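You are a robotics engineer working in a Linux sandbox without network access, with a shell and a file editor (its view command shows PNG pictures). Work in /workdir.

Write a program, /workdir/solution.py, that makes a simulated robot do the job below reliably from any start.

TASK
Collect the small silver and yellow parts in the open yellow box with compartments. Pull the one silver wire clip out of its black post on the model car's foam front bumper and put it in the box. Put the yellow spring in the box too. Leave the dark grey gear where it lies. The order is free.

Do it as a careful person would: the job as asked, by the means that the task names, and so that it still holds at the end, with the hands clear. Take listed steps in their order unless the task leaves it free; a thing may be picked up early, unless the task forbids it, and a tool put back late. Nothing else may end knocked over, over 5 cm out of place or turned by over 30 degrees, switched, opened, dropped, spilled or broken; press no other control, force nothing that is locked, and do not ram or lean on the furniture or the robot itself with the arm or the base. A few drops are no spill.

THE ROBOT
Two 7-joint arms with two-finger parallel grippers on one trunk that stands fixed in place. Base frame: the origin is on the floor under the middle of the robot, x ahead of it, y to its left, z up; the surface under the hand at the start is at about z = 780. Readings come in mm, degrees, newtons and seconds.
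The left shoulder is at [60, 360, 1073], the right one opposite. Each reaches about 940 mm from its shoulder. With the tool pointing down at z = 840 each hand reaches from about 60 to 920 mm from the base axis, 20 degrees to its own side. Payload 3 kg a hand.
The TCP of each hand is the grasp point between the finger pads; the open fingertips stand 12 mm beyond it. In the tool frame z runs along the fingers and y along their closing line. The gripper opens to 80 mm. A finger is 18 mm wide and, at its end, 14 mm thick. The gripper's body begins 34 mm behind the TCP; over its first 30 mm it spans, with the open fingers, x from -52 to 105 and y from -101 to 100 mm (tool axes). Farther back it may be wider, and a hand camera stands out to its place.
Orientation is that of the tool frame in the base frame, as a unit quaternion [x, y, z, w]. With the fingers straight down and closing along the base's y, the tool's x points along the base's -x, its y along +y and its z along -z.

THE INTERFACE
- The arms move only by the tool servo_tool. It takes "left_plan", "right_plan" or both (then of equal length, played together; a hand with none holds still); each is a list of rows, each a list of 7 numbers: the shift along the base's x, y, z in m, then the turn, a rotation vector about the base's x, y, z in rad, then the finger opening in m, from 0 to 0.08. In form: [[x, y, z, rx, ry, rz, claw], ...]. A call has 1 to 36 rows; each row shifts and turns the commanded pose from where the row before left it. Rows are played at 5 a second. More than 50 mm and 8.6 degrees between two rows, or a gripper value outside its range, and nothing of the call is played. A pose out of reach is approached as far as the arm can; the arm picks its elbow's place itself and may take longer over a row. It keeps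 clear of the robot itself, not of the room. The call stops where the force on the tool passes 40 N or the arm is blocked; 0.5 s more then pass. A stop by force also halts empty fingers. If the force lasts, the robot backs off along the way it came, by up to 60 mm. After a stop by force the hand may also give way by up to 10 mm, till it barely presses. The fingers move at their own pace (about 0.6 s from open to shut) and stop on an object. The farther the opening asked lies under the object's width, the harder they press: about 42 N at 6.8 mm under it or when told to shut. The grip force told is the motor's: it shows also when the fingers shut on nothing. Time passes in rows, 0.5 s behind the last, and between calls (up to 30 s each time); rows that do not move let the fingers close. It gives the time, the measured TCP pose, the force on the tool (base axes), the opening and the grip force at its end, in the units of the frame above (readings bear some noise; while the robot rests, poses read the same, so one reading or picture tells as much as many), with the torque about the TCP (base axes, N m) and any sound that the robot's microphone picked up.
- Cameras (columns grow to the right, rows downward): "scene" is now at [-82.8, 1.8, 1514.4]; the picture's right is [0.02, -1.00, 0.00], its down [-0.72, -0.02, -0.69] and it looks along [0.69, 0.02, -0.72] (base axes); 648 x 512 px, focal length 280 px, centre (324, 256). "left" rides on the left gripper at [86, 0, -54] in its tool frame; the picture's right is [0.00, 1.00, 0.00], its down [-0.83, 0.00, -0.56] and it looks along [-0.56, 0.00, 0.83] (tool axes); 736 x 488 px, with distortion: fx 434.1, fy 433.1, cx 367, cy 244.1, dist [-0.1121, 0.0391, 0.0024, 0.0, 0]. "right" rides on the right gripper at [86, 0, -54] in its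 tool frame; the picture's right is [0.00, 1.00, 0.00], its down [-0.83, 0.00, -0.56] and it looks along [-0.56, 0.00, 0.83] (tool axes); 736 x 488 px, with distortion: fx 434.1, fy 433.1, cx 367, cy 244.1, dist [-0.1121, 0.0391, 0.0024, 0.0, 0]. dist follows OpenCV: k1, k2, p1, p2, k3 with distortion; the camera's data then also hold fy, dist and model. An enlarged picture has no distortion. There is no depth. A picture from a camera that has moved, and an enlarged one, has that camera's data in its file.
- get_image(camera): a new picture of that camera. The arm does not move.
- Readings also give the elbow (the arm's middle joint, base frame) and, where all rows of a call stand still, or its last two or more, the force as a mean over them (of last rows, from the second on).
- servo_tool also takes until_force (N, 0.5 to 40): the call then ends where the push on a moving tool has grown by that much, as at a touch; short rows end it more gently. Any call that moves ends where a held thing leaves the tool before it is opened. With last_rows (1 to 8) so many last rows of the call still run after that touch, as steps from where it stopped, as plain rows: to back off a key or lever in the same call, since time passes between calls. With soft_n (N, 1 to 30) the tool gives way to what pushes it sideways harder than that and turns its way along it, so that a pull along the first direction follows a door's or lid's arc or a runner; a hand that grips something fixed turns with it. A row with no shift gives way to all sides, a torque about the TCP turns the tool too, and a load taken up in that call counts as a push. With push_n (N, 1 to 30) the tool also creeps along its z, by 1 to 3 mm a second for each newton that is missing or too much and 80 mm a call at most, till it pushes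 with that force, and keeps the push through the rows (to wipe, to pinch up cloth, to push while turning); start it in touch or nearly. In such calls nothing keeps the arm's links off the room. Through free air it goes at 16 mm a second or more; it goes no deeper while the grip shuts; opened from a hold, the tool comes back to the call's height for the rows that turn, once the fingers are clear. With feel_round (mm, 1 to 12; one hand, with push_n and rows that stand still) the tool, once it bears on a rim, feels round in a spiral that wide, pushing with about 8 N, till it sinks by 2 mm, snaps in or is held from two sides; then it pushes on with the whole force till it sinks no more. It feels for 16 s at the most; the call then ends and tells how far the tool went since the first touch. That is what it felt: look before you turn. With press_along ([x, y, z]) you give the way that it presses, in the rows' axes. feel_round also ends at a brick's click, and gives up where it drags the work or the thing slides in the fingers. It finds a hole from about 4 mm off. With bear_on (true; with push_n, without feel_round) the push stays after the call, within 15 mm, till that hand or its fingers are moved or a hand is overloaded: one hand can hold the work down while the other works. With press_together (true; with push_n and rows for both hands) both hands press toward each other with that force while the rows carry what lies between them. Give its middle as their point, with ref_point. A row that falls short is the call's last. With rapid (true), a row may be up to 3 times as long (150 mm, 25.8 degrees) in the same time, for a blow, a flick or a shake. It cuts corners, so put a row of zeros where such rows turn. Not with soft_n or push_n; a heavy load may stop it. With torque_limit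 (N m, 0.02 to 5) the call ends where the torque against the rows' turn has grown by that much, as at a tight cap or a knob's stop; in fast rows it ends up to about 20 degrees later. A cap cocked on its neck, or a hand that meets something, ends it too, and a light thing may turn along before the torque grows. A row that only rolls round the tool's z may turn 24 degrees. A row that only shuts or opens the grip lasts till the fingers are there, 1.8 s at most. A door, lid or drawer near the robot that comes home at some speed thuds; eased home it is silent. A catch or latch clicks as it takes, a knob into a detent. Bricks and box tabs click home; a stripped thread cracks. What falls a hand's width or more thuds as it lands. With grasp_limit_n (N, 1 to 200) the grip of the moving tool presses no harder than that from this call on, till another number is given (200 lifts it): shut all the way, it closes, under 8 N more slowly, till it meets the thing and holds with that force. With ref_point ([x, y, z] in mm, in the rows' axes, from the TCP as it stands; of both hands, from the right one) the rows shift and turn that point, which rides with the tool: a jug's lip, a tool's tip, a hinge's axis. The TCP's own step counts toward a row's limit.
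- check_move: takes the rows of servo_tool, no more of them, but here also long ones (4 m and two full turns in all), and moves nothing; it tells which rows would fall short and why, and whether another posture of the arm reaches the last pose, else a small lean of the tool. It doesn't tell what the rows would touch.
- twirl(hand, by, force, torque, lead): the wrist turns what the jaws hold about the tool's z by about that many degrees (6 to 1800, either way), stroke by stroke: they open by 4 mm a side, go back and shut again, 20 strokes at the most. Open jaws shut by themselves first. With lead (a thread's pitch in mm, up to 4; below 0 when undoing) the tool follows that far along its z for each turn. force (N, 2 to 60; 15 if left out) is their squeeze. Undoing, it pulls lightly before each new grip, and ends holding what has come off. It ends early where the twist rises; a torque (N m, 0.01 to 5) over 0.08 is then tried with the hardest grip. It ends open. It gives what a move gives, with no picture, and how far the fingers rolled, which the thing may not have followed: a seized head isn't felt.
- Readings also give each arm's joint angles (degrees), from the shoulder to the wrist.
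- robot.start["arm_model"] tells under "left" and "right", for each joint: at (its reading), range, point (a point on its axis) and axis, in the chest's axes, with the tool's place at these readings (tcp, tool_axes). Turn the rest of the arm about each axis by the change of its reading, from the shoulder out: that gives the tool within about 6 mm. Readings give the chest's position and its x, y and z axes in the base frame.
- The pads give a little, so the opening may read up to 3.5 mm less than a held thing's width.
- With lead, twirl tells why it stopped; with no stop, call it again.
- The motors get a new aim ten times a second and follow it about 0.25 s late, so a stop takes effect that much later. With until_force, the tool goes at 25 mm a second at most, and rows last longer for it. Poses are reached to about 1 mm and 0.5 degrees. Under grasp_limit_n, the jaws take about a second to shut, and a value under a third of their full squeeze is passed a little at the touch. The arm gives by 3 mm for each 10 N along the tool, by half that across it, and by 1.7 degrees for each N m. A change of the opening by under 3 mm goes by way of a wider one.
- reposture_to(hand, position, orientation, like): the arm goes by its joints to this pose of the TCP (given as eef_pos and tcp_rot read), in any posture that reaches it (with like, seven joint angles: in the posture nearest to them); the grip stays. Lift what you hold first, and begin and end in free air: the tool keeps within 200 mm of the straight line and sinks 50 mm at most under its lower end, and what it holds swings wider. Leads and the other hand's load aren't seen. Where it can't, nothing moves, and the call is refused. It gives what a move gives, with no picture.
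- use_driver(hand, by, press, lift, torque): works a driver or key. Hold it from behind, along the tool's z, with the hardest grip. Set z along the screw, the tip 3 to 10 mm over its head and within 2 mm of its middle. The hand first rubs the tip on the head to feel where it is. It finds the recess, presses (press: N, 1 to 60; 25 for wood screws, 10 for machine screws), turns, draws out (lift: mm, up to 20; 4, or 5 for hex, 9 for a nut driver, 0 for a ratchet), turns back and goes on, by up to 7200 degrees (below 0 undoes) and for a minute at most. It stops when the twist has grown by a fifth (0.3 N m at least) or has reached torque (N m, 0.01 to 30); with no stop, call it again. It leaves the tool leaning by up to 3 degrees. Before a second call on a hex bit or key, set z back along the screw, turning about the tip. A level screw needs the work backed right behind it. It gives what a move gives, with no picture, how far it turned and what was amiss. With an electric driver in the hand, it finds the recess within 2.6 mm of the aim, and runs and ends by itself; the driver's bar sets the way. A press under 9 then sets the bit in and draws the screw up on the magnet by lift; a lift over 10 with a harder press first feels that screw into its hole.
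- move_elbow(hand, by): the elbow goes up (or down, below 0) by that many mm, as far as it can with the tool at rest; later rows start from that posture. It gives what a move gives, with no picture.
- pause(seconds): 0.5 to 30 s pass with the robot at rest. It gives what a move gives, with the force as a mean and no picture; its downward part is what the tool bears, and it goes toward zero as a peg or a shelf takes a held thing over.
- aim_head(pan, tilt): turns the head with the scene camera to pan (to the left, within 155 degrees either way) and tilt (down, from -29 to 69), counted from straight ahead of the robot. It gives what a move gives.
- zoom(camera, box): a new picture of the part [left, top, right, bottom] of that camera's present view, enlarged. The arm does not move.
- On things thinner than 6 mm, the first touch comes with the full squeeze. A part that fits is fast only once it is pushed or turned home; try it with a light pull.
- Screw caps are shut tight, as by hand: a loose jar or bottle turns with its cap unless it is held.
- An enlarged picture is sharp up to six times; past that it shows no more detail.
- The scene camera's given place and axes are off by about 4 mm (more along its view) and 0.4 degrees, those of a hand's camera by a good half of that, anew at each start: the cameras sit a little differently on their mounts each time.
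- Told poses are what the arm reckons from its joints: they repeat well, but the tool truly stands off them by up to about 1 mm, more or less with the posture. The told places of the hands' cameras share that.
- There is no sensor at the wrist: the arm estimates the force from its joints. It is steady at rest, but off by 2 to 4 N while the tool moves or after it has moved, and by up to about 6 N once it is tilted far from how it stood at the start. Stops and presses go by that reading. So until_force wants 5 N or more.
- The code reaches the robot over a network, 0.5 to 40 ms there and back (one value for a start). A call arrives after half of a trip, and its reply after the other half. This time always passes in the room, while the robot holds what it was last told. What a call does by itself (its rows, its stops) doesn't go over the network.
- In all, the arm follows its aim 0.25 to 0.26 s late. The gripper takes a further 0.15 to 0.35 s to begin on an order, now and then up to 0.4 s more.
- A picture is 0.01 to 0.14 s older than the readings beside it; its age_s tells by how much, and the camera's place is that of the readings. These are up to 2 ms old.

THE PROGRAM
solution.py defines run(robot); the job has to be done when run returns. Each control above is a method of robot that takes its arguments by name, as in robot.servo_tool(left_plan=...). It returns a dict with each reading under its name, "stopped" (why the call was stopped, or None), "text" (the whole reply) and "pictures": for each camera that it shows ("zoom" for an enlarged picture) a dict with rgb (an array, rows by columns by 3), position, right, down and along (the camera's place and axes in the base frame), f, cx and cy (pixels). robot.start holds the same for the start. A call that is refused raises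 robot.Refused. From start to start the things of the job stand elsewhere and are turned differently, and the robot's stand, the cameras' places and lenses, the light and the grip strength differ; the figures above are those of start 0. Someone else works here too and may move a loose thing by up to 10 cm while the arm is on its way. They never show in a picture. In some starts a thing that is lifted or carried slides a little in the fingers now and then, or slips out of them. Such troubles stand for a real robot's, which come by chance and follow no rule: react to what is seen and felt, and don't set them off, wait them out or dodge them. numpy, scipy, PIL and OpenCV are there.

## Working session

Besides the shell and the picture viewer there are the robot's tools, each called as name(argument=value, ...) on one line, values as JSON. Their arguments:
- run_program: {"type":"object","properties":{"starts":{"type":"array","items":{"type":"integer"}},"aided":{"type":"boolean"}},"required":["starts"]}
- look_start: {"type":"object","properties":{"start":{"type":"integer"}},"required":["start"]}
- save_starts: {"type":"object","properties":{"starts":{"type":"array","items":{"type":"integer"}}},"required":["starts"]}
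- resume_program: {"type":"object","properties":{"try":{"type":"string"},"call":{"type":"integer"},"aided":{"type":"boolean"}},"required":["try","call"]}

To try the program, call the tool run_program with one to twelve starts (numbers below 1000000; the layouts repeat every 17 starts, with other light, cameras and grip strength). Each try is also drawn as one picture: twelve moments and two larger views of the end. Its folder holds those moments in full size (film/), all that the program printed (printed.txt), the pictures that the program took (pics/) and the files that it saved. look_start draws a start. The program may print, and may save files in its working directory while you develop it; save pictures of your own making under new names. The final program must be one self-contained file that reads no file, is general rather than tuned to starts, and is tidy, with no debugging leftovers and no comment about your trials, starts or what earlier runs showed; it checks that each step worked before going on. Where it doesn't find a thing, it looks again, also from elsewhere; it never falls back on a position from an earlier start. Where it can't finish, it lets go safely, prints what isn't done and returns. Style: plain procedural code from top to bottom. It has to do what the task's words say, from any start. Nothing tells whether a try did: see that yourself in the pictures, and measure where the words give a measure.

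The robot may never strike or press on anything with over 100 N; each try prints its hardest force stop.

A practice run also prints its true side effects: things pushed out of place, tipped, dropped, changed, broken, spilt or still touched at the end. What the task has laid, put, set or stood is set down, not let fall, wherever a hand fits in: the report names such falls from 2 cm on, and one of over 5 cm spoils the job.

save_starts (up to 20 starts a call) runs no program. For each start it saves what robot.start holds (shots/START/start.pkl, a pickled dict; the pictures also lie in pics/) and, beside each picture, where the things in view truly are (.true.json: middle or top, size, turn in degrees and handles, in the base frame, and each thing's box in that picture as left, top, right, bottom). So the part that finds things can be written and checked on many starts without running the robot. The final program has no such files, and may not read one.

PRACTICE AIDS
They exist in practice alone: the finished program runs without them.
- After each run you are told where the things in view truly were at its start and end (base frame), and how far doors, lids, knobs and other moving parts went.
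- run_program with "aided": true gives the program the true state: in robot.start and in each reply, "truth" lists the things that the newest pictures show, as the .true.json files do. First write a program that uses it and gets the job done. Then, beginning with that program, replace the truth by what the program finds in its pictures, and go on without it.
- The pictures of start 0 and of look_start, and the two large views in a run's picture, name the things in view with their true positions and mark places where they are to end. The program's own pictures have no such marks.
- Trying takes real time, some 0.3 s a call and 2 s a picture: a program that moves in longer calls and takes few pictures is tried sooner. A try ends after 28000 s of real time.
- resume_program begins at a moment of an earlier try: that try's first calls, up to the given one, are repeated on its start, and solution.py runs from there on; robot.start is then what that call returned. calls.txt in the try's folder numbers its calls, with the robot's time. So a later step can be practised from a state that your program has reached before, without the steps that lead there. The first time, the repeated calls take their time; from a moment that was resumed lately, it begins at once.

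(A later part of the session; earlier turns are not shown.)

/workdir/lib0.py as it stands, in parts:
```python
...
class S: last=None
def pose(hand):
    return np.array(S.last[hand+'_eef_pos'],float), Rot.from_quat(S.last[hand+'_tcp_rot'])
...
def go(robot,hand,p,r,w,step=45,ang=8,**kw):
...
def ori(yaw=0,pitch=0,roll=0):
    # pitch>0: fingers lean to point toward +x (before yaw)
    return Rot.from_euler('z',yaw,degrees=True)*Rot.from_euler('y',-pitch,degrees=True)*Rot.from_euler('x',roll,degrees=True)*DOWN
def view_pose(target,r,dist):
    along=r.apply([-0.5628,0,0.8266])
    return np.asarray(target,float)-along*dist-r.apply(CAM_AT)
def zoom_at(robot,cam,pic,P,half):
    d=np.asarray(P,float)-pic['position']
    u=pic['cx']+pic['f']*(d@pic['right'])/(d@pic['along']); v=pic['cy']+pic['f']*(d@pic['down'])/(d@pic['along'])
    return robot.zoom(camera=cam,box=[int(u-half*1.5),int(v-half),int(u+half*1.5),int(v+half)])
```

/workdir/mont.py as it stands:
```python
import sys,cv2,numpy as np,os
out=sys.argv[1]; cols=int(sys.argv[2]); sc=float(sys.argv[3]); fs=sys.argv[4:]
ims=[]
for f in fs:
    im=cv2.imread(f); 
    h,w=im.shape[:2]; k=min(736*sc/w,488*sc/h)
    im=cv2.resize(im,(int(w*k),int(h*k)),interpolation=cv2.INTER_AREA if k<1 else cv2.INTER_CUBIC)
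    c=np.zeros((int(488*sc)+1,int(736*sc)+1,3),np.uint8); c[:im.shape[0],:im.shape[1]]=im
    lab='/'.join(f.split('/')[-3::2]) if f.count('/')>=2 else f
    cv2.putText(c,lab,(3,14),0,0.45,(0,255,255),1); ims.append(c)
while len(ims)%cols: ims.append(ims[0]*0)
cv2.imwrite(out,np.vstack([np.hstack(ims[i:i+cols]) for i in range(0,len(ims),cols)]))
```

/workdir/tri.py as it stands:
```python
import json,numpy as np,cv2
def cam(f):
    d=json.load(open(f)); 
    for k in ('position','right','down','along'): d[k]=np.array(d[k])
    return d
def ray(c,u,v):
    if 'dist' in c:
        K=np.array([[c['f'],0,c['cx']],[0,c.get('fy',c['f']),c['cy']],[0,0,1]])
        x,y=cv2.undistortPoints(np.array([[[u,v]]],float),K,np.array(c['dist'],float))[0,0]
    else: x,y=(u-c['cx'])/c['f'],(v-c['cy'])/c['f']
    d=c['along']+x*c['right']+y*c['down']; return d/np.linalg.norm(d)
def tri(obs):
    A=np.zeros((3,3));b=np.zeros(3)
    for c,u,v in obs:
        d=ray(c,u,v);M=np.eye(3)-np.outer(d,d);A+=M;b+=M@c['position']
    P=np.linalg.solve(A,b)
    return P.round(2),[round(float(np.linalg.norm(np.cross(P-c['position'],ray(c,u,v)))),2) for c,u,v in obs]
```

View /workdir/v/a.png

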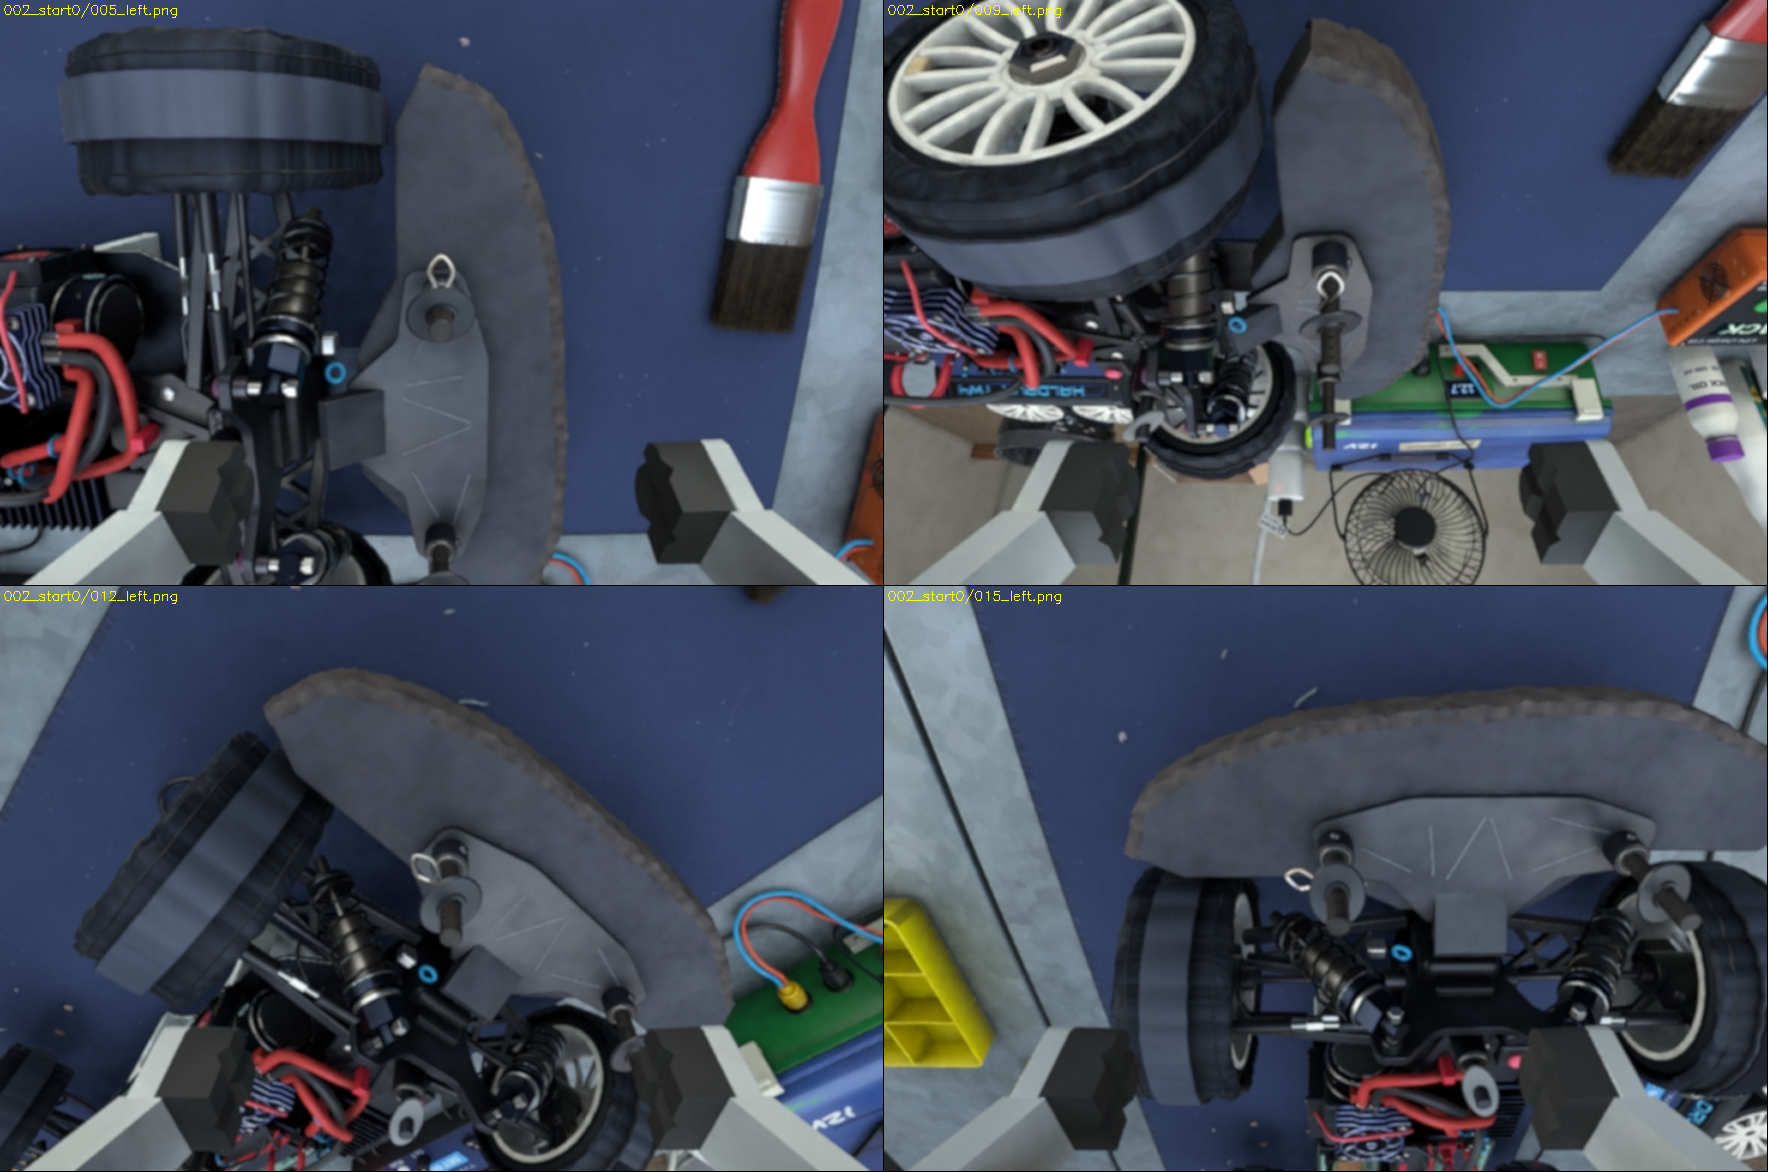

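View /workdir/runs/002_start0/film.png

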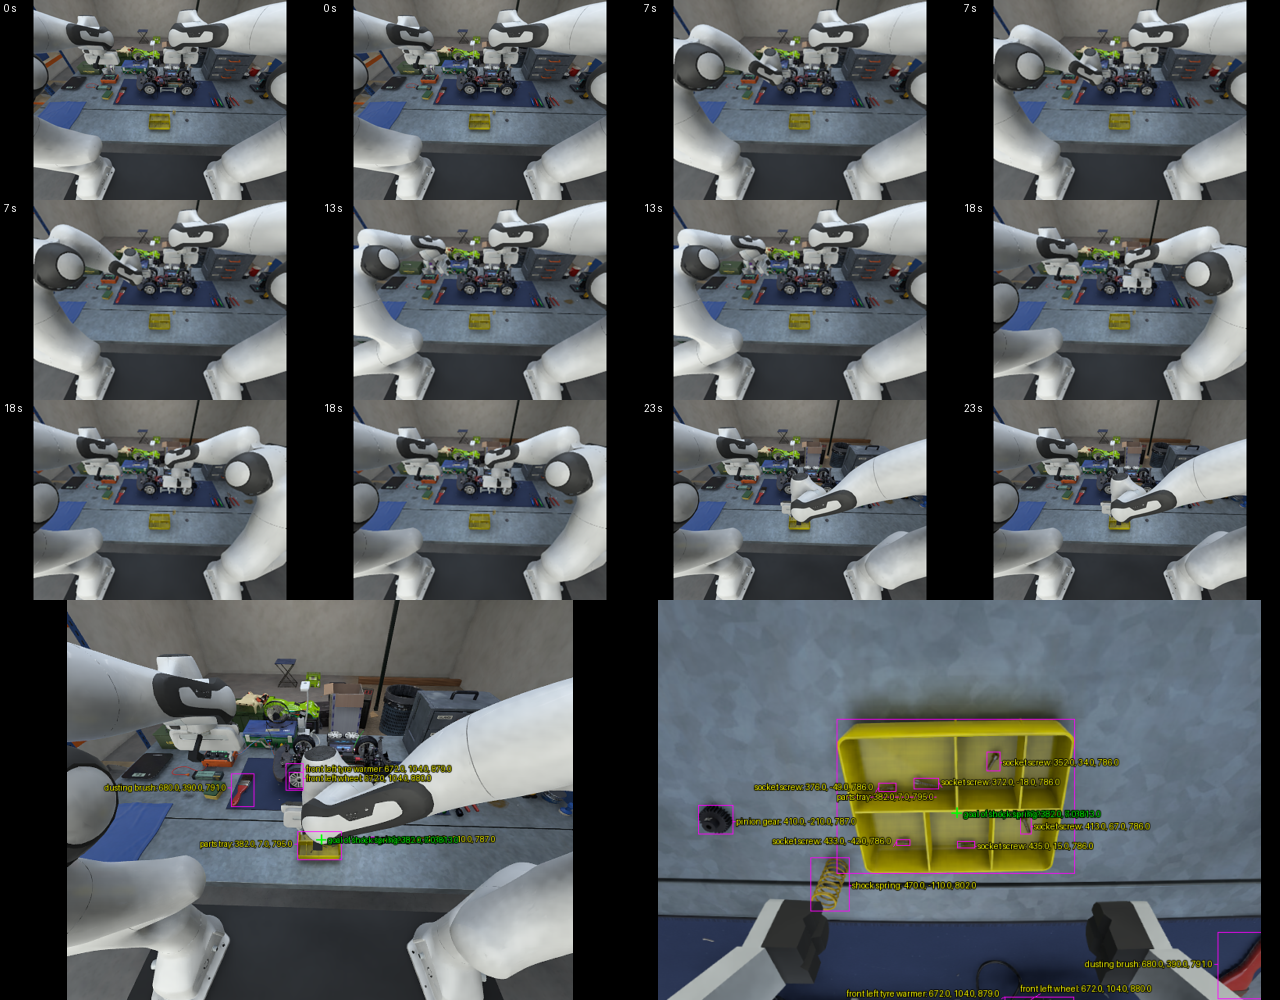

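```bash
cd /workdir; python3 -c "
from tri import *
P='runs/002_start0/pics/'
C={k:cam(P+k+'_left.json') for k in ['002','005','009','012','015','019']}
print('mid post',tri([(C['012'],339,445),(C['015'],497,420),(C['009'],217,357)]))
print('shock top',tri([(C['005'],240,323),(C['015'],424,357),(C['012'],333,368)]))
print('blue ring',tri([(C['005'],280,311),(C['015'],432,306),(C['012'],357,323),(C['009'],295,271)]))
print('bumper corner',tri([(C['005'],356,54),(C['015'],203,222),(C['012'],221,103),(C['009'],357,17)]))
print('nut',tri([(C['002'],165,28),(C['009'],133,38)]))
"
cat > exp2.py <<'EOF'
def run(robot):
    S.last=robot.start
    T={t['name']:t for t in robot.start['truth']}
    c=np.array(T['body clip']['centre'])
    # look at the left hand's fingers with the right hand's camera and its own
    go(robot,'left',[560,200,950],ori(),80)
    for w in (80,40,20,0):
        go(robot,'left',[560,200,950],ori(),w)
        S.last=robot.pause(seconds=1.0); print(S.last['left_width'])
        robot.get_image(camera='left')
        robot.zoom(camera='left',box=[367-110,488-146,367+110,488])
    go(robot,'left',[560,200,950],ori(),20)
    r=ori(90,45)
    go(robot,'right',[500,-150,1050],ori(),80)
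    go(robot,'right',view_pose([560,200,960],r,450),r,80)
    pic=robot.get_image(camera='right')['pictures']['right']
    zoom_at(robot,'right',pic,[530,200,1000],100)
    zoom_at(robot,'right',pic,[560,200,960],41)
    go(robot,'left',[560,200,950],ori(90),20)
    pic=robot.get_image(camera='right')['pictures']['right']
    zoom_at(robot,'right',pic,[560,200,1000],100)
    zoom_at(robot,'right',pic,[560,200,960],41)
    go(robot,'left',[560,200,950],ori(-90),20)
    pic=robot.get_image(camera='right')['pictures']['right']
    zoom_at(robot,'right',pic,[560,200,1000],100)
    zoom_at(robot,'right',pic,[560,200,960],41)
EOF
cat lib0.py exp2.py > solution.py
```

```text
mid post (array([800.44, 101.28, 944.85]), [0.86, 0.4, 0.93])
shock top (array([762.79, 136.49, 934.09]), [0.37, 0.51, 0.64])
blue ring (array([768.18, 146.9 , 908.64]), [0.45, 0.78, 0.16, 0.26])
bumper corner (array([649.76, 179.92, 876.08]), [2.2, 2.96, 2.73, 4.25])
nut (array([650.9 , 103.02, 875.89]), [0.29, 0.29])
```

run_program(starts=[1], aided=true)

```text
start 1: the program ran to its end; ended at 25 s after 31 calls; force stops 0; side effects: none; picture: runs/003_start1/film.png
truly, at the start (base frame, mm): front left body pad middle [840.0, 87.0, 922.0], turned to -0.0 degrees (shut -12.0, open 12.0); body clip middle [836.0, 87.0, 912.0], turned -90.0 degrees; parts tray middle [479.0, 201.0, 795.0], turned 88.0 degrees; shock spring middle [570.0, -210.0, 802.0], turned -90.0 degrees; rear left body pad middle [800.0, -384.0, 955.0], turned to -0.0 degrees (shut -12.0, open 12.0); rear left wheel nut middle [750.0, -326.0, 880.0], turned -90.0 degrees; rear left wheel hub middle [762.0, -326.0, 880.0], turned to 0.0 degrees (shut 0.0, open 360.0); rear left wheel middle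 [772.0, -326.0, 880.0], turned -90.0 degrees; rear left tyre warmer middle [772.0, -326.0, 879.0], turned -90.0 degrees; black battery plug middle [839.0, -154.0, 888.0], turned -90.0 degrees; left battery strap middle [854.0, -215.0, 881.0], turned to -0.0 degrees (shut 0.0, open 100.0); black battery lead middle [886.0, -131.0, 923.0]; battery pack middle [854.0, -220.0, 867.0], turned -90.0 degrees; socket screw middle [491.0, 225.0, 786.0], turned -111.0 degrees; socket screw middle [507.0, 172.0, 786.0], turned 154.0 degrees; socket screw middle [489.0, 257.0, 786.0], turned 103.0 degrees
truly, at the end (base frame, mm): front left body pad middle [840.0, 87.0, 922.0], turned to -0.0 degrees (shut -12.0, open 12.0); body clip middle [836.0, 87.0, 912.0], turned -90.0 degrees; parts tray middle [479.0, 201.0, 795.0], turned 88.0 degrees; shock spring middle [570.0, -210.0, 802.0], turned -90.0 degrees; socket screw middle [507.0, 172.0, 786.0], turned 154.0 degrees; socket screw middle [491.0, 225.0, 786.0], turned -111.0 degrees; socket screw middle [489.0, 257.0, 786.0], turned 103.0 degrees; leaf crumb middle [721.0, 100.0, 784.0], turned -112.0 degrees; front left wheel nut middle [750.0, 4.0, 880.0], turned -90.0 degrees; front left wheel hub middle [762.0, 4.0, 880.0], turned to -0.0 degrees (shut 0.0, open 360.0); dusting brush middle [780.0, 290.0, 791.0], turned -4.0 degrees; front left wheel middle [772.0, 4.0, 880.0], turned -90.0 degrees; front left tyre warmer middle [772.0, 4.0, 879.0], turned -90.0 degrees; front left steering knuckle middle [782.0, 4.0, 882.0], turned to 0.0 degrees (shut -18.0, open 18.0); plastic shaving middle [826.0, 121.0, 784.0], turned -140.0 degrees; sponge middle [760.0, 410.0, 796.0]
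truly, parts that move: front left body pad turns from -12 (shut) to 12 (open) degrees: -0 at the start, -0 to -0 on the way, -0 at the end; rear left body pad turns from -12 (shut) to 12 (open) degrees: -0 at the start, -0 to -0 on the way, -0 at the end; rear left wheel hub turns from 0 (shut) to 360 (open) degrees: 0 at the start, 0 to 0 on the way, 0 at the end; left battery strap turns from 0 (shut) to 100 (open) degrees: -0 at the start, -0 to -0 on the way, -0 at the end; front left wheel hub turns from 0 (shut) to 360 (open) degrees: -0 at the start, -0 to -0 on the way, -0 at the end; front left steering knuckle turns from -18 (shut) to 18 (open) degrees: 0 at the start, 0 to 0 on the way, 0 at the end
go left [560 200 950] -> [560.3 200.  949.3] rot err 0.16 F [-1.6, -0.8, 4.3] w 80.0 0.1 [8.7, 5.8, 9.1, 130.9, -1.4, 43.5, 18.6]
go left [560 200 950] -> [560.  200.  950.8] rot err 0.11 F [-1.9, -0.1, 1.2] w 80.0 0.0 [8.7, 5.7, 9.1, 130.9, -1.3, 43.5, 18.6]
80.0
go left [560 200 950] -> [560.3 200.1 949.4] rot err 0.34 F [-1.6, 0.2, 1.3] w 40.0 0.1 [8.7, 5.8, 9.0, 130.9, -1.3, 43.4, 19.1]
40.0
go left [560 200 950] -> [560.1 200.  950.4] rot err 0.11 F [0.4, -0.4, 1.0] w 19.8 0.1 [8.7, 5.7, 9.1, 130.9, -1.3, 43.5, 18.6]
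19.8
go left [560 200 950] -> [559.2 199.7 950.5] rot err 0.11 F [-0.7, -0.5, 0.6] w 0.0 26.6 [8.7, 5.5, 9.1, 131.1, -1.3, 43.5, 18.6]
0.0
go left [560 200 950] -> [560.1 199.9 949.6] rot err 0.11 F [0.1, 0.3, 2.6] w 19.8 0.1 [8.7, 5.8, 9.1, 130.9, -1.4, 43.4, 18.6]
go right [ 500 -150 1050] -> [ 500.2 -150.8 1048.9] rot err 0.2 F [0.3, -0.1, -0.6] w 80.0 0.1 [13.5, -9.0, 11.6, 132.1, 2.0, 56.7, 24.0]
go right [ 560.  -143.1 1066.6] -> [ 559.5 -142.6 1068.5] rot err 0.31 F [-1.9, 0.2, -0.2] w 80.0 0.0 [24.5, -2.9, -11.8, 128.5, 54.2, 57.0, -109.9]
go left [560 200 950] -> [560.4 200.1 949.5] rot err 0.44 F [0.9, -0.8, 2.4] w 19.8 0.1 [13.5, 5.8, 4.2, 130.8, -0.9, 43.5, 108.7]
go left [560 200 950] -> [560.2 200.1 950.1] rot err 120.85 F [1.7, -0.7, 3.2] w 19.8 0.0 [92.6, 98.3, -104.2, 123.8, 88.9, 106.4, 118.8]
```

```bash
cd /workdir; P=runs/003_start1/pics; ls $P | grep png | tr '\n' ' '; Z=($(ls $P/*zoom.png)); python3 mont.py v/a.png 2 1 ${Z[@]:1:7} $(ls $P/*left.png | sed -n 4p)
```

```text
000_left.png 000_right.png 000_scene.png 004_left.png 005_zoom.png 009_left.png 010_zoom.png 013_left.png 014_zoom.png 018_left.png 019_zoom.png 024_right.png 025_zoom.png 026_zoom.png 028_right.png 029_zoom.png 030_zoom.png 033_right.png 034_zoom.png 035_zoom.png 
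```

View /workdir/v/a.png

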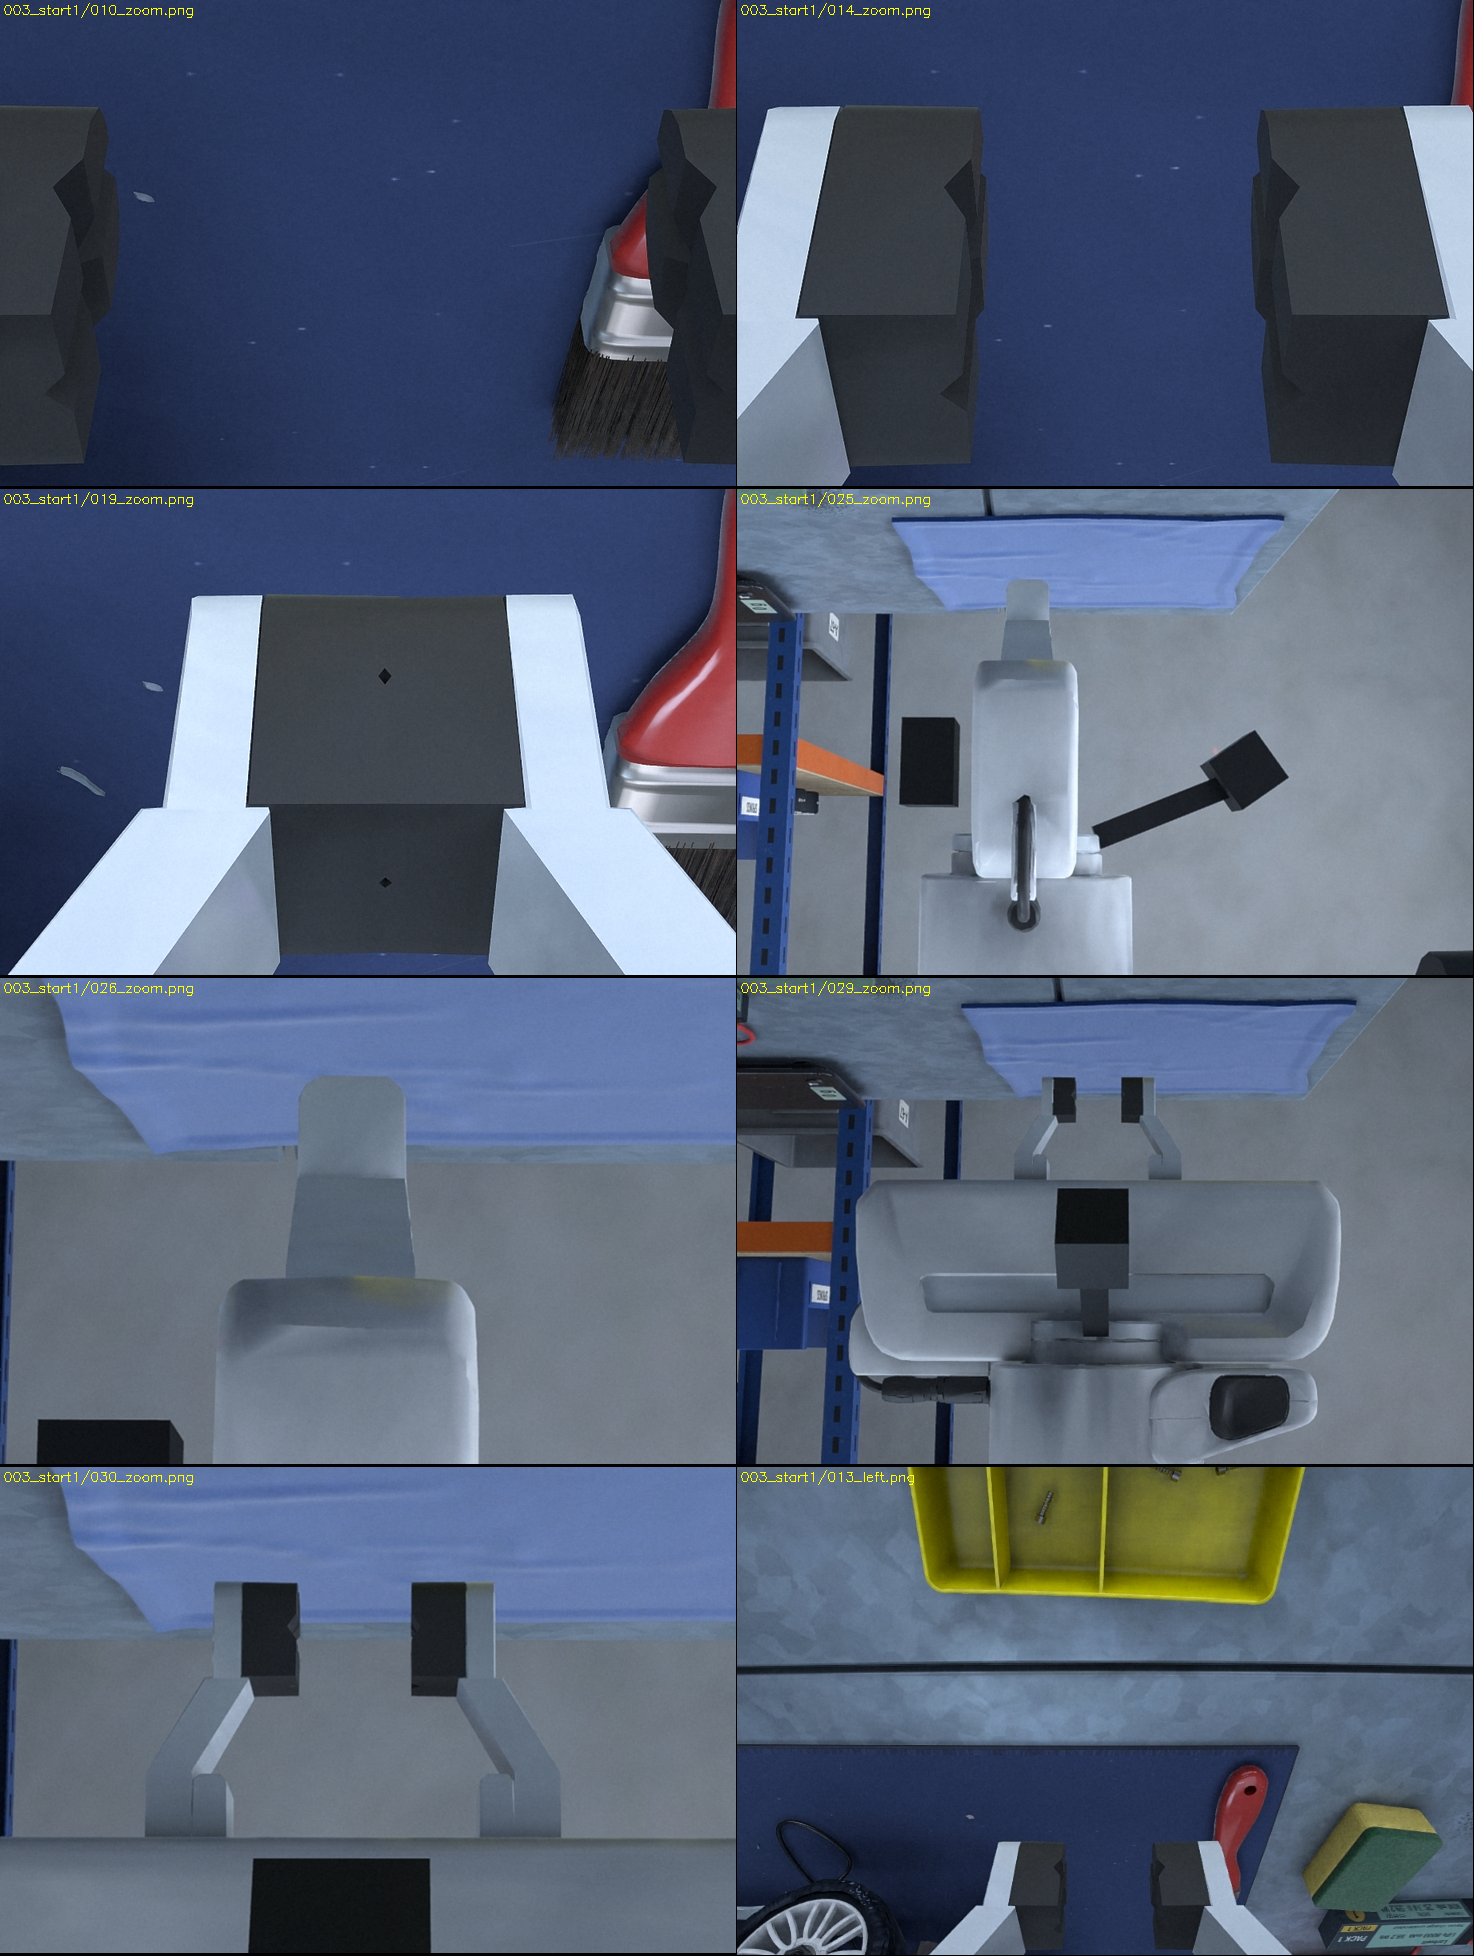

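```bash
cd /workdir; cat > exp3.py <<'EOF'
def show(tag):
    L=S.last
    T={t['name']:t for t in L.get('truth',[])}
    print(tag,'t',L['clock'],L['stopped'],L['left_eef_pos'],'F',L['left_wrist_force'],'w',L['left_width'],L['left_grasp_force'],T.get('body clip'))
def run(robot):
    S.last=robot.start
    T={t['name']:t for t in robot.start['truth']}
    c=np.array(T['body clip']['centre'])
    loop=c+[-9.5,0,0]
    r=Rot.from_euler('x',-12,degrees=True)*ori(0,20)
    print('tool z',r.apply([0,0,1]))
    tcp=loop-r.apply([-4.5,0,6])
    z=r.apply([0,0,1])
    p0,r0=pose('left')
    for tgt,rr in ((tcp-z*100,r),(tcp+[200,0,0],r)):
        ck=robot.check_move(left_plan=[list((tgt-p0)/1000)+list((rr*r0.inv()).as_rotvec())+[0.08]])
        print({k:v for k,v in ck.items() if k not in('truth',)})
    go(robot,'left',tcp-z*100,r,26)
    S.last=robot.pause(seconds=0.5);show('settled')
    S.last=robot.pause(seconds=1);show('settled')
    def pic():
        g=robot.get_image(camera='left');p=g['pictures']['left']
        S.last=g;show('pic')
        p0,r0=pose('left')
        return p
    zoom_at(robot,'left',pic(),loop,45)
    go(robot,'left',tcp-z*35,r,26)
    zoom_at(robot,'left',pic(),loop,60)
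    go(robot,'left',tcp,r,26,step=5,until_force=8)
    pic();robot.zoom(camera='left',box=[367-110,488-146,367+110,488])
    S.last=robot.servo_tool(left_plan=[[0,0,0,0,0,0,0]]);show('shut')
    S.last=robot.pause(seconds=0.5);show('shut')
    pic();robot.zoom(camera='left',box=[367-110,488-146,367+110,488])
    for i in range(8):
        S.last=robot.servo_tool(left_plan=[[-0.002,0,0,0,0,0,0]]*2);show('pull')
    pic();robot.zoom(camera='left',box=[367-110,488-146,367+110,488])
    p0,r0=pose('left')
    go(robot,'left',p0+[-30,20,50],r,0,step=15)
    go(robot,'left',p0+[-160,40,20],ori(),0,step=20)
    pic();robot.zoom(camera='left',box=[367-110,488-146,367+110,488])
    print(S.last['text'])
EOF
cat lib0.py exp3.py > solution.py
```

```text
(no output)
```

run_program(starts=[1], aided=true)

```text
start 1: the program crashed; ended at 5 s after 6 calls; force stops 0; side effects: none; picture: runs/004_start1/film.png
truly, at the start (base frame, mm): front left body pad middle [840.0, 87.0, 922.0], turned to -0.0 degrees (shut -12.0, open 12.0); body clip middle [836.0, 87.0, 912.0], turned -90.0 degrees; parts tray middle [479.0, 201.0, 795.0], turned 88.0 degrees; shock spring middle [570.0, -210.0, 802.0], turned -90.0 degrees; rear left body pad middle [800.0, -384.0, 955.0], turned to -0.0 degrees (shut -12.0, open 12.0); rear left wheel nut middle [750.0, -326.0, 880.0], turned -90.0 degrees; rear left wheel hub middle [762.0, -326.0, 880.0], turned to 0.0 degrees (shut 0.0, open 360.0); rear left wheel middle [772.0, -326.0, 880.0], turned -90.0 degrees; rear left tyre warmer middle [772.0, -326.0, 879.0], turned -90.0 degrees; black battery plug middle [839.0, -154.0, 888.0], turned -90.0 degrees; left battery strap middle [854.0, -215.0, 881.0],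 turned to -0.0 degrees (shut 0.0, open 100.0); black battery lead middle [886.0, -131.0, 923.0]; battery pack middle [854.0, -220.0, 867.0], turned -90.0 degrees; socket screw middle [491.0, 225.0, 786.0], turned -111.0 degrees; socket screw middle [507.0, 172.0, 786.0], turned 154.0 degrees; socket screw middle [489.0, 257.0, 786.0], turned 103.0 degrees
truly, at the end (base frame, mm): front left body pad middle [840.0, 87.0, 922.0], turned to -0.0 degrees (shut -12.0, open 12.0); body clip middle [836.0, 87.0, 912.0], turned -90.0 degrees; parts tray middle [479.0, 201.0, 795.0], turned 88.0 degrees; shock spring middle [570.0, -210.0, 802.0], turned -90.0 degrees; front left steering knuckle middle [782.0, 4.0, 882.0], turned to 0.0 degrees (shut -18.0, open 18.0); front left wheel middle [772.0, 4.0, 880.0], turned -90.0 degrees; front left wheel hub middle [762.0, 4.0, 880.0], turned to -0.0 degrees (shut 0.0, open 360.0); front left tyre warmer middle [772.0, 4.0, 879.0], turned -90.0 degrees; front left wheel nut middle [750.0, 4.0, 880.0], turned -90.0 degrees; middle body pad middle [901.0, 0.0, 943.0], turned to -0.0 degrees (shut -4.0, open 44.0); front right body pad middle [960.0, 87.0, 922.0], turned to -0.0 degrees (shut -12.0, open 12.0); car power button middle [937.0, -36.0, 902.0], slid to -0.0 (shut 0.0, open 2.0); motor fan rotor middle [829.0, -100.0, 876.0], turned to 0.0 degrees (shut 0.0, open 360.0); model race car middle [897.0, -146.0, 949.0], turned -90.0 degrees; rear left body pad middle [800.0, -384.0, 955.0], turned to -0.0 degrees (shut -12.0, open 12.0); black battery lead middle [886.0, -131.0, 923.0]
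truly, parts that move: front left body pad turns from -12 (shut) to 12 (open) degrees: -0 at the start, -0 to -0 on the way, -0 at the end; rear left body pad turns from -12 (shut) to 12 (open) degrees: -0 at the start, -0 to -0 on the way, -0 at the end; rear left wheel hub turns from 0 (shut) to 360 (open) degrees: 0 at the start, 0 to 0 on the way, 0 at the end; left battery strap turns from 0 (shut) to 100 (open) degrees: -0 at the start, -0 to -0 on the way, -0 at the end; front left steering knuckle turns from -18 (shut) to 18 (open) degrees: 0 at the start, 0 to 0 on the way, 0 at the end; front left wheel hub turns from 0 (shut) to 360 (open) degrees: -0 at the start, -0 to -0 on the way, -0 at the end; middle body pad turns from -4 (shut) to 44 (open) degrees: -0 at the start, -0 to -0 on the way, -0 at the end; front right body pad turns from -12 (shut) to 12 (open) degrees: -0 at the start, -0 to -0 on the way, -0 at the end
tool z [ 0.34202014 -0.19537308 -0.91915808]
{'stopped': None, 'text': 'every row is in reach', 'every row is in reach': '', 'pictures': {}}
{'stopped': None, 'text': 'left hand would fall short: row 1 (row 1: the arm is stretched; short by 148.0 mm and 6.0 degrees; no clear posture reaches the last pose from here)', 'left hand would fall short': 'row 1 (row 1: the arm is stretched; short by 148.0 mm and 6.0 degrees; no clear posture reaches the last pose from here)', 'pictures': {}}
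go left [ 786.   107.4 1007.9] -> [ 786.   107.8 1007.4] rot err 0.26 F [-2.2, -0.6, 1.5] w 25.9 0.1 [11.4, 32.3, 8.8, 89.8, -0.5, 35.5, 20.4]
settled t 3.4 None [785.8, 107.8, 1007.7] F [-1.4, 0.0, 1.0] w 25.9 0.0 {'name': 'body clip', 'centre': [836.0, 87.0, 912.0], 'size': [11.0, 7.0, 31.0], 'yaw': -90.0, 'tilt': 90, 'foot_top_z': [909.0, 916.0]}
settled t 4.9 None [785.8, 107.8, 1007.6] F [-2.3, -0.4, -0.4] w 25.9 0.1 {'name': 'body clip', 'centre': [836.0, 87.0, 912.0], 'size': [11.0, 7.0, 31.0], 'yaw': -90.0, 'tilt': 90, 'foot_top_z': [909.0, 916.0]}
Traceback (most recent call last):
  File "solution.py", line 56, in run
    zoom_at(robot,'left',pic(),loop,45)
                         ~~~^^
  File "solution.py", line 53, in pic
    S.last=g;show('pic')
             ~~~~^^^^^^^
  File "solution.py", line 34, in show
    print(tag,'t',L['clock'],L['stopped'],L['left_eef_pos'],'F',L['left_wrist_force'],'w',L['left_width'],L['left_grasp_force'],T.get('body clip'))
                  ~^^^^^^^^^
KeyError: 'clock'
```

```bash
cd /workdir; sed -i "s/        S.last=g;show('pic')/        print('pic',list(g.keys()),[t for t in g['truth'] if t['name'] in ('body clip',)])/" exp3.py; cat lib0.py exp3.py > solution.py
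```

```text
(no output)
```

run_program(starts=[1], aided=true)

```text
start 1: the program ran to its end; ended at 21 s after 31 calls; force stops 0; side effects: car was pushed out of place; clip is still touched; picture: runs/005_start1/film.png
truly, at the start (base frame, mm): front left body pad middle [840.0, 87.0, 922.0], turned to -0.0 degrees (shut -12.0, open 12.0); body clip middle [836.0, 87.0, 912.0], turned -90.0 degrees; parts tray middle [479.0, 201.0, 795.0], turned 88.0 degrees; shock spring middle [570.0, -210.0, 802.0], turned -90.0 degrees; rear left body pad middle [800.0, -384.0, 955.0], turned to -0.0 degrees (shut -12.0, open 12.0); rear left wheel nut middle [750.0, -326.0, 880.0], turned -90.0 degrees; rear left wheel hub middle [762.0, -326.0, 880.0], turned to 0.0 degrees (shut 0.0, open 360.0); rear left wheel middle [772.0, -326.0, 880.0], turned -90.0 degrees; rear left tyre warmer middle [772.0, -326.0, 879.0], turned -90.0 degrees; black battery plug middle [839.0, -154.0, 888.0], turned -90.0 degrees; left battery strap middle [854.0, -215.0, 881.0], turned to -0.0 degrees (shut 0.0, open 100.0); black battery lead middle [886.0, -131.0, 923.0]; battery pack middle [854.0, -220.0, 867.0], turned -90.0 degrees; socket screw middle [491.0, 225.0, 786.0], turned -111.0 degrees; socket screw middle [507.0, 172.0, 786.0], turned 154.0 degrees; socket screw middle [489.0, 257.0, 786.0], turned 103.0 degrees
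truly, at the end (base frame, mm): front left body pad middle [739.0, 160.0, 865.0], turned to 12.0 degrees (shut -12.0, open 12.0); body clip middle [643.0, 131.0, 934.0], turned -179.0 degrees; parts tray middle [479.0, 201.0, 795.0], turned 88.0 degrees; shock spring middle [570.0, -210.0, 802.0], turned -90.0 degrees; front left wheel nut middle [662.0, 59.0, 842.0], turned -82.0 degrees; front left wheel hub middle [673.0, 61.0, 842.0], turned to -32.9 degrees (shut 0.0, open 360.0); front left wheel middle [683.0, 62.0, 842.0], turned -82.0 degrees; front left steering knuckle middle [693.0, 64.0, 844.0], turned to 1.0 degrees (shut -18.0, open 18.0); front left tyre warmer middle [683.0, 61.0, 841.0], turned -82.0 degrees; rear left body pad middle [757.0, -293.0, 1001.0], turned to -0.0 degrees (shut -12.0, open 12.0); middle body pad middle [810.0, 89.0, 905.0], turned to -0.0 degrees (shut -4.0, open 44.0); motor fan rotor middle [753.0, -31.0, 862.0], turned to -0.1 degrees (shut 0.0, open 360.0); rear left wheel nut middle [703.0, -260.0, 915.0], turned -83.0 degrees; rear left wheel hub middle [714.0, -258.0, 915.0], turned to -0.5 degrees (shut 0.0, open 360.0); rear left wheel middle [725.0, -257.0, 915.0], turned -83.0 degrees; rear left tyre warmer middle [724.0, -257.0, 914.0], turned -83.0 degrees
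truly, parts that move: front left body pad turns from -12 (shut) to 12 (open) degrees: -0 at the start, -0 to 12 on the way, 12 at the end; rear left body pad turns from -12 (shut) to 12 (open) degrees: -0 at the start, -0 to -0 on the way, -0 at the end; rear left wheel hub turns from 0 (shut) to 360 (open) degrees: 0 at the start, -0.5 to 0 on the way, -0.5 at the end; left battery strap turns from 0 (shut) to 100 (open) degrees: -0 at the start, -0 to -0 on the way, -0 at the end; front left steering knuckle turns from -18 (shut) to 18 (open) degrees: 0 at the start, 0 to 1 on the way, 1 at the end; front left wheel hub turns from 0 (shut) to 360 (open) degrees: -0 at the start, -32.9 to -0 on the way, -32.9 at the end; middle body pad turns from -4 (shut) to 44 (open) degrees: -0 at the start, -0 to -0 on the way, -0 at the end; front right body pad turns from -12 (shut) to 12 (open) degrees: -0 at the start, -0 to -0 on the way, 0 at the end
_z': [909.0, 922.0]}
pull t 13.8 None [805.9, 86.4, 916.3] F [8.8, -3.4, 0.7] w 1.0 33.5 {'name': 'body clip', 'centre': [823.0, 91.0, 915.0], 'size': [11.0, 7.0, 31.0], 'yaw': -56.0, 'tilt': 92, 'foot_top_z': [909.0, 922.0]}
pull t 14.8 None [801.4, 86.5, 916.3] F [6.6, -5.8, 4.9] w 1.0 34.0 {'name': 'body clip', 'centre': [819.0, 91.0, 915.0], 'size': [11.0, 7.0, 31.0], 'yaw': -57.0, 'tilt': 92, 'foot_top_z': [909.0, 922.0]}
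pull t 15.7 None [796.8, 86.6, 916.4] F [4.9, -7.0, 2.9] w 1.0 34.4 {'name': 'body clip', 'centre': [814.0, 91.0, 915.0], 'size': [11.0, 7.0, 31.0], 'yaw': -57.0, 'tilt': 91, 'foot_top_z': [909.0, 922.0]}
pull t 16.6 None [793.5, 86.6, 916.5] F [6.6, -4.9, 2.5] w 1.0 33.7 {'name': 'body clip', 'centre': [811.0, 91.0, 915.0], 'size': [11.0, 7.0, 31.0], 'yaw': -58.0, 'tilt': 91, 'foot_top_z': [909.0, 922.0]}
pull t 17.5 None [789.6, 86.7, 916.5] F [6.7, -4.4, 1.6] w 1.0 34.1 {'name': 'body clip', 'centre': [807.0, 91.0, 915.0], 'size': [11.0, 7.0, 31.0], 'yaw': -58.0, 'tilt': 91, 'foot_top_z': [909.0, 922.0]}
pic ['stopped', 'text', 'taken', 'truth', 'pictures'] [{'name': 'body clip', 'centre': [807.0, 91.0, 915.0], 'size': [11.0, 7.0, 31.0], 'yaw': -58.0, 'tilt': 91, 'foot_top_z': [909.0, 922.0]}]
go left [759.6 106.7 966.5] -> [757.2 107.2 952.2] rot err 0.91 F [4.7, -6.3, -15.8] w 1.0 34.1 [12.0, 32.0, 8.5, 98.8, -0.4, 27.5, 20.7]
go left [629.6 126.7 936.5] -> [630.4 127.4 950.1] rot err 0.99 F [1.2, -0.6, 3.2] w 0.6 34.2 [15.0, 19.1, 7.7, 112.0, -3.5, 48.2, 24.6]
pic ['stopped', 'text', 'taken', 'truth', 'pictures'] [{'name': 'body clip', 'centre': [643.0, 131.0, 934.0], 'size': [11.0, 7.0, 31.0], 'yaw': -179.0, 'tilt': 40, 'foot_top_z': [918.0, 950.0]}]
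clock: 21.1
left_eef_pos: [630.4, 127.4, 950.1]
left_tcp_rot: [-0.001, 1.0, -0.003, 0.008]
left_wrist_force: [1.2, -0.6, 3.2]
left_wrist_torque: [0.22, 0.23, 0.09]
left_width: 0.6
left_grasp_force: 34.2
left_joint angles: [15.0, 19.1, 7.7, 112.0, -3.5, 48.2, 24.6]
left_elbow: [232.1, 303.1, 1345.2]
right_eef_pos: [653.0, -237.7, 1128.1]
right_tcp_rot: [0.0, 1.0, 0.0, 0.0]
right_wrist_force: [-1.9, -0.2, 0.4]
right_wrist_torque: [-0.02, -0.19, -0.08]
right_width: 80.0
right_grasp_force: 0.0
right_joint angles: [7.0, 8.3, 5.0, 99.6, -0.7, 72.2, 12.2]
right_elbow: [185.1, -337.0, 1374.0]
left joints allow a turn about the tool's z of: [260.0, -100.0]
chest position: [-0.1, 0.1, 1073.0]
chest axes: [[1.0, 0.0, 0.0002], [0.0, 1.0, 0.0], [-0.0002, 0.0, 1.0]]
head pan, tilt: [6.9, 52.4]
```

```bash
cd /workdir; R=runs/005_start1; cut -c1-230 $R/printed.txt | sed -n 7,24p | sed "s/'name': 'body clip', //; s/'size': \[11.0, 7.0, 31.0\], //"; Z=($(ls $R/pics/*zoom.png)); python3 mont.py v/a.png 2 1 ${Z[@]}
```

```text
pic ['stopped', 'text', 'taken', 'truth', 'pictures'] [{'centre': [836.0, 87.0, 912.0], 'yaw': -90.0, 'tilt': 90, 'foot_top_z': [909.0, 916.0]}]
go left [808.2  94.7 948.2] -> [808.7  94.4 948.7] rot err 0.23 F [0.1, 2.2, 1.8] w 25.9 0.0 [12.7, 41.7, 8.1, 83.3, -1.0, 32.7, 20.7]
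pic ['stopped', 'text', 'taken', 'truth', 'pictures'] [{'centre': [836.0, 87.0, 912.0], 'yaw': -90.0, 'tilt': 90, 'foot_top_z': [909.0, 916.0]}]
go left [820.2  87.9 916. ] -> [819.7  88.2 915. ] rot err 0.23 F [1.3, 1.9, 2.7] w 25.9 0.0 [13.4, 46.9, 7.6, 79.3, -1.4, 31.4, 20.8]
pic ['stopped', 'text', 'taken', 'truth', 'pictures'] [{'centre': [836.0, 87.0, 912.0], 'yaw': -90.0, 'tilt': 90, 'foot_top_z': [909.0, 916.0]}]
shut t 9.1 None [819.5, 87.8, 915.1] F [-1.0, 0.4, 2.8] w 7.4 34.0 {'centre': [836.0, 88.0, 912.0], 'yaw': -89.0, 'tilt': 90, 'foot_top_z': [907.0, 918.0]}
shut t 10.1 None [819.4, 87.8, 915.0] F [-2.4, -0.1, 2.5] w 7.4 33.9 {'centre': [836.0, 88.0, 912.0], 'yaw': -89.0, 'tilt': 90, 'foot_top_z': [907.0, 918.0]}
pic ['stopped', 'text', 'taken', 'truth', 'pictures'] [{'centre': [836.0, 88.0, 912.0], 'yaw': -89.0, 'tilt': 90, 'foot_top_z': [907.0, 918.0]}]
pull t 11.1 None [818.2, 86.8, 916.1] F [5.2, -3.3, 2.2] w 1.0 34.0 {'centre': [836.0, 91.0, 915.0], 'yaw': -55.0, 'tilt': 92, 'foot_top_z': [909.0, 922.0]}
pull t 12.0 None [814.1, 86.8, 916.2] F [8.1, -5.5, 2.4] w 1.0 33.7 {'centre': [832.0, 91.0, 915.0], 'yaw': -55.0, 'tilt': 92, 'foot_top_z': [909.0, 922.0]}
pull t 12.9 None [809.6, 86.3, 916.3] F [9.7, -5.0, 2.8] w 1.0 34.6 {'centre': [827.0, 91.0, 915.0], 'yaw': -55.0, 'tilt': 92, 'foot_top_z': [909.0, 922.0]}
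pull t 13.8 None [805.9, 86.4, 916.3] F [8.8, -3.4, 0.7] w 1.0 33.5 {'centre': [823.0, 91.0, 915.0], 'yaw': -56.0, 'tilt': 92, 'foot_top_z': [909.0, 922.0]}
pull t 14.8 None [801.4, 86.5, 916.3] F [6.6, -5.8, 4.9] w 1.0 34.0 {'centre': [819.0, 91.0, 915.0], 'yaw': -57.0, 'tilt': 92, 'foot_top_z': [909.0, 922.0]}
pull t 15.7 None [796.8, 86.6, 916.4] F [4.9, -7.0, 2.9] w 1.0 34.4 {'centre': [814.0, 91.0, 915.0], 'yaw': -57.0, 'tilt': 91, 'foot_top_z': [909.0, 922.0]}
pull t 16.6 None [793.5, 86.6, 916.5] F [6.6, -4.9, 2.5] w 1.0 33.7 {'centre': [811.0, 91.0, 915.0], 'yaw': -58.0, 'tilt': 91, 'foot_top_z': [909.0, 922.0]}
pull t 17.5 None [789.6, 86.7, 916.5] F [6.7, -4.4, 1.6] w 1.0 34.1 {'centre': [807.0, 91.0, 915.0], 'yaw': -58.0, 'tilt': 91, 'foot_top_z': [909.0, 922.0]}
pic ['stopped', 'text', 'taken', 'truth', 'pictures'] [{'centre': [807.0, 91.0, 915.0], 'yaw': -58.0, 'tilt': 91, 'foot_top_z': [909.0, 922.0]}]
go left [759.6 106.7 966.5] -> [757.2 107.2 952.2] rot err 0.91 F [4.7, -6.3, -15.8] w 1.0 34.1 [12.0, 32.0, 8.5, 98.8, -0.4, 27.5, 20.7]
```

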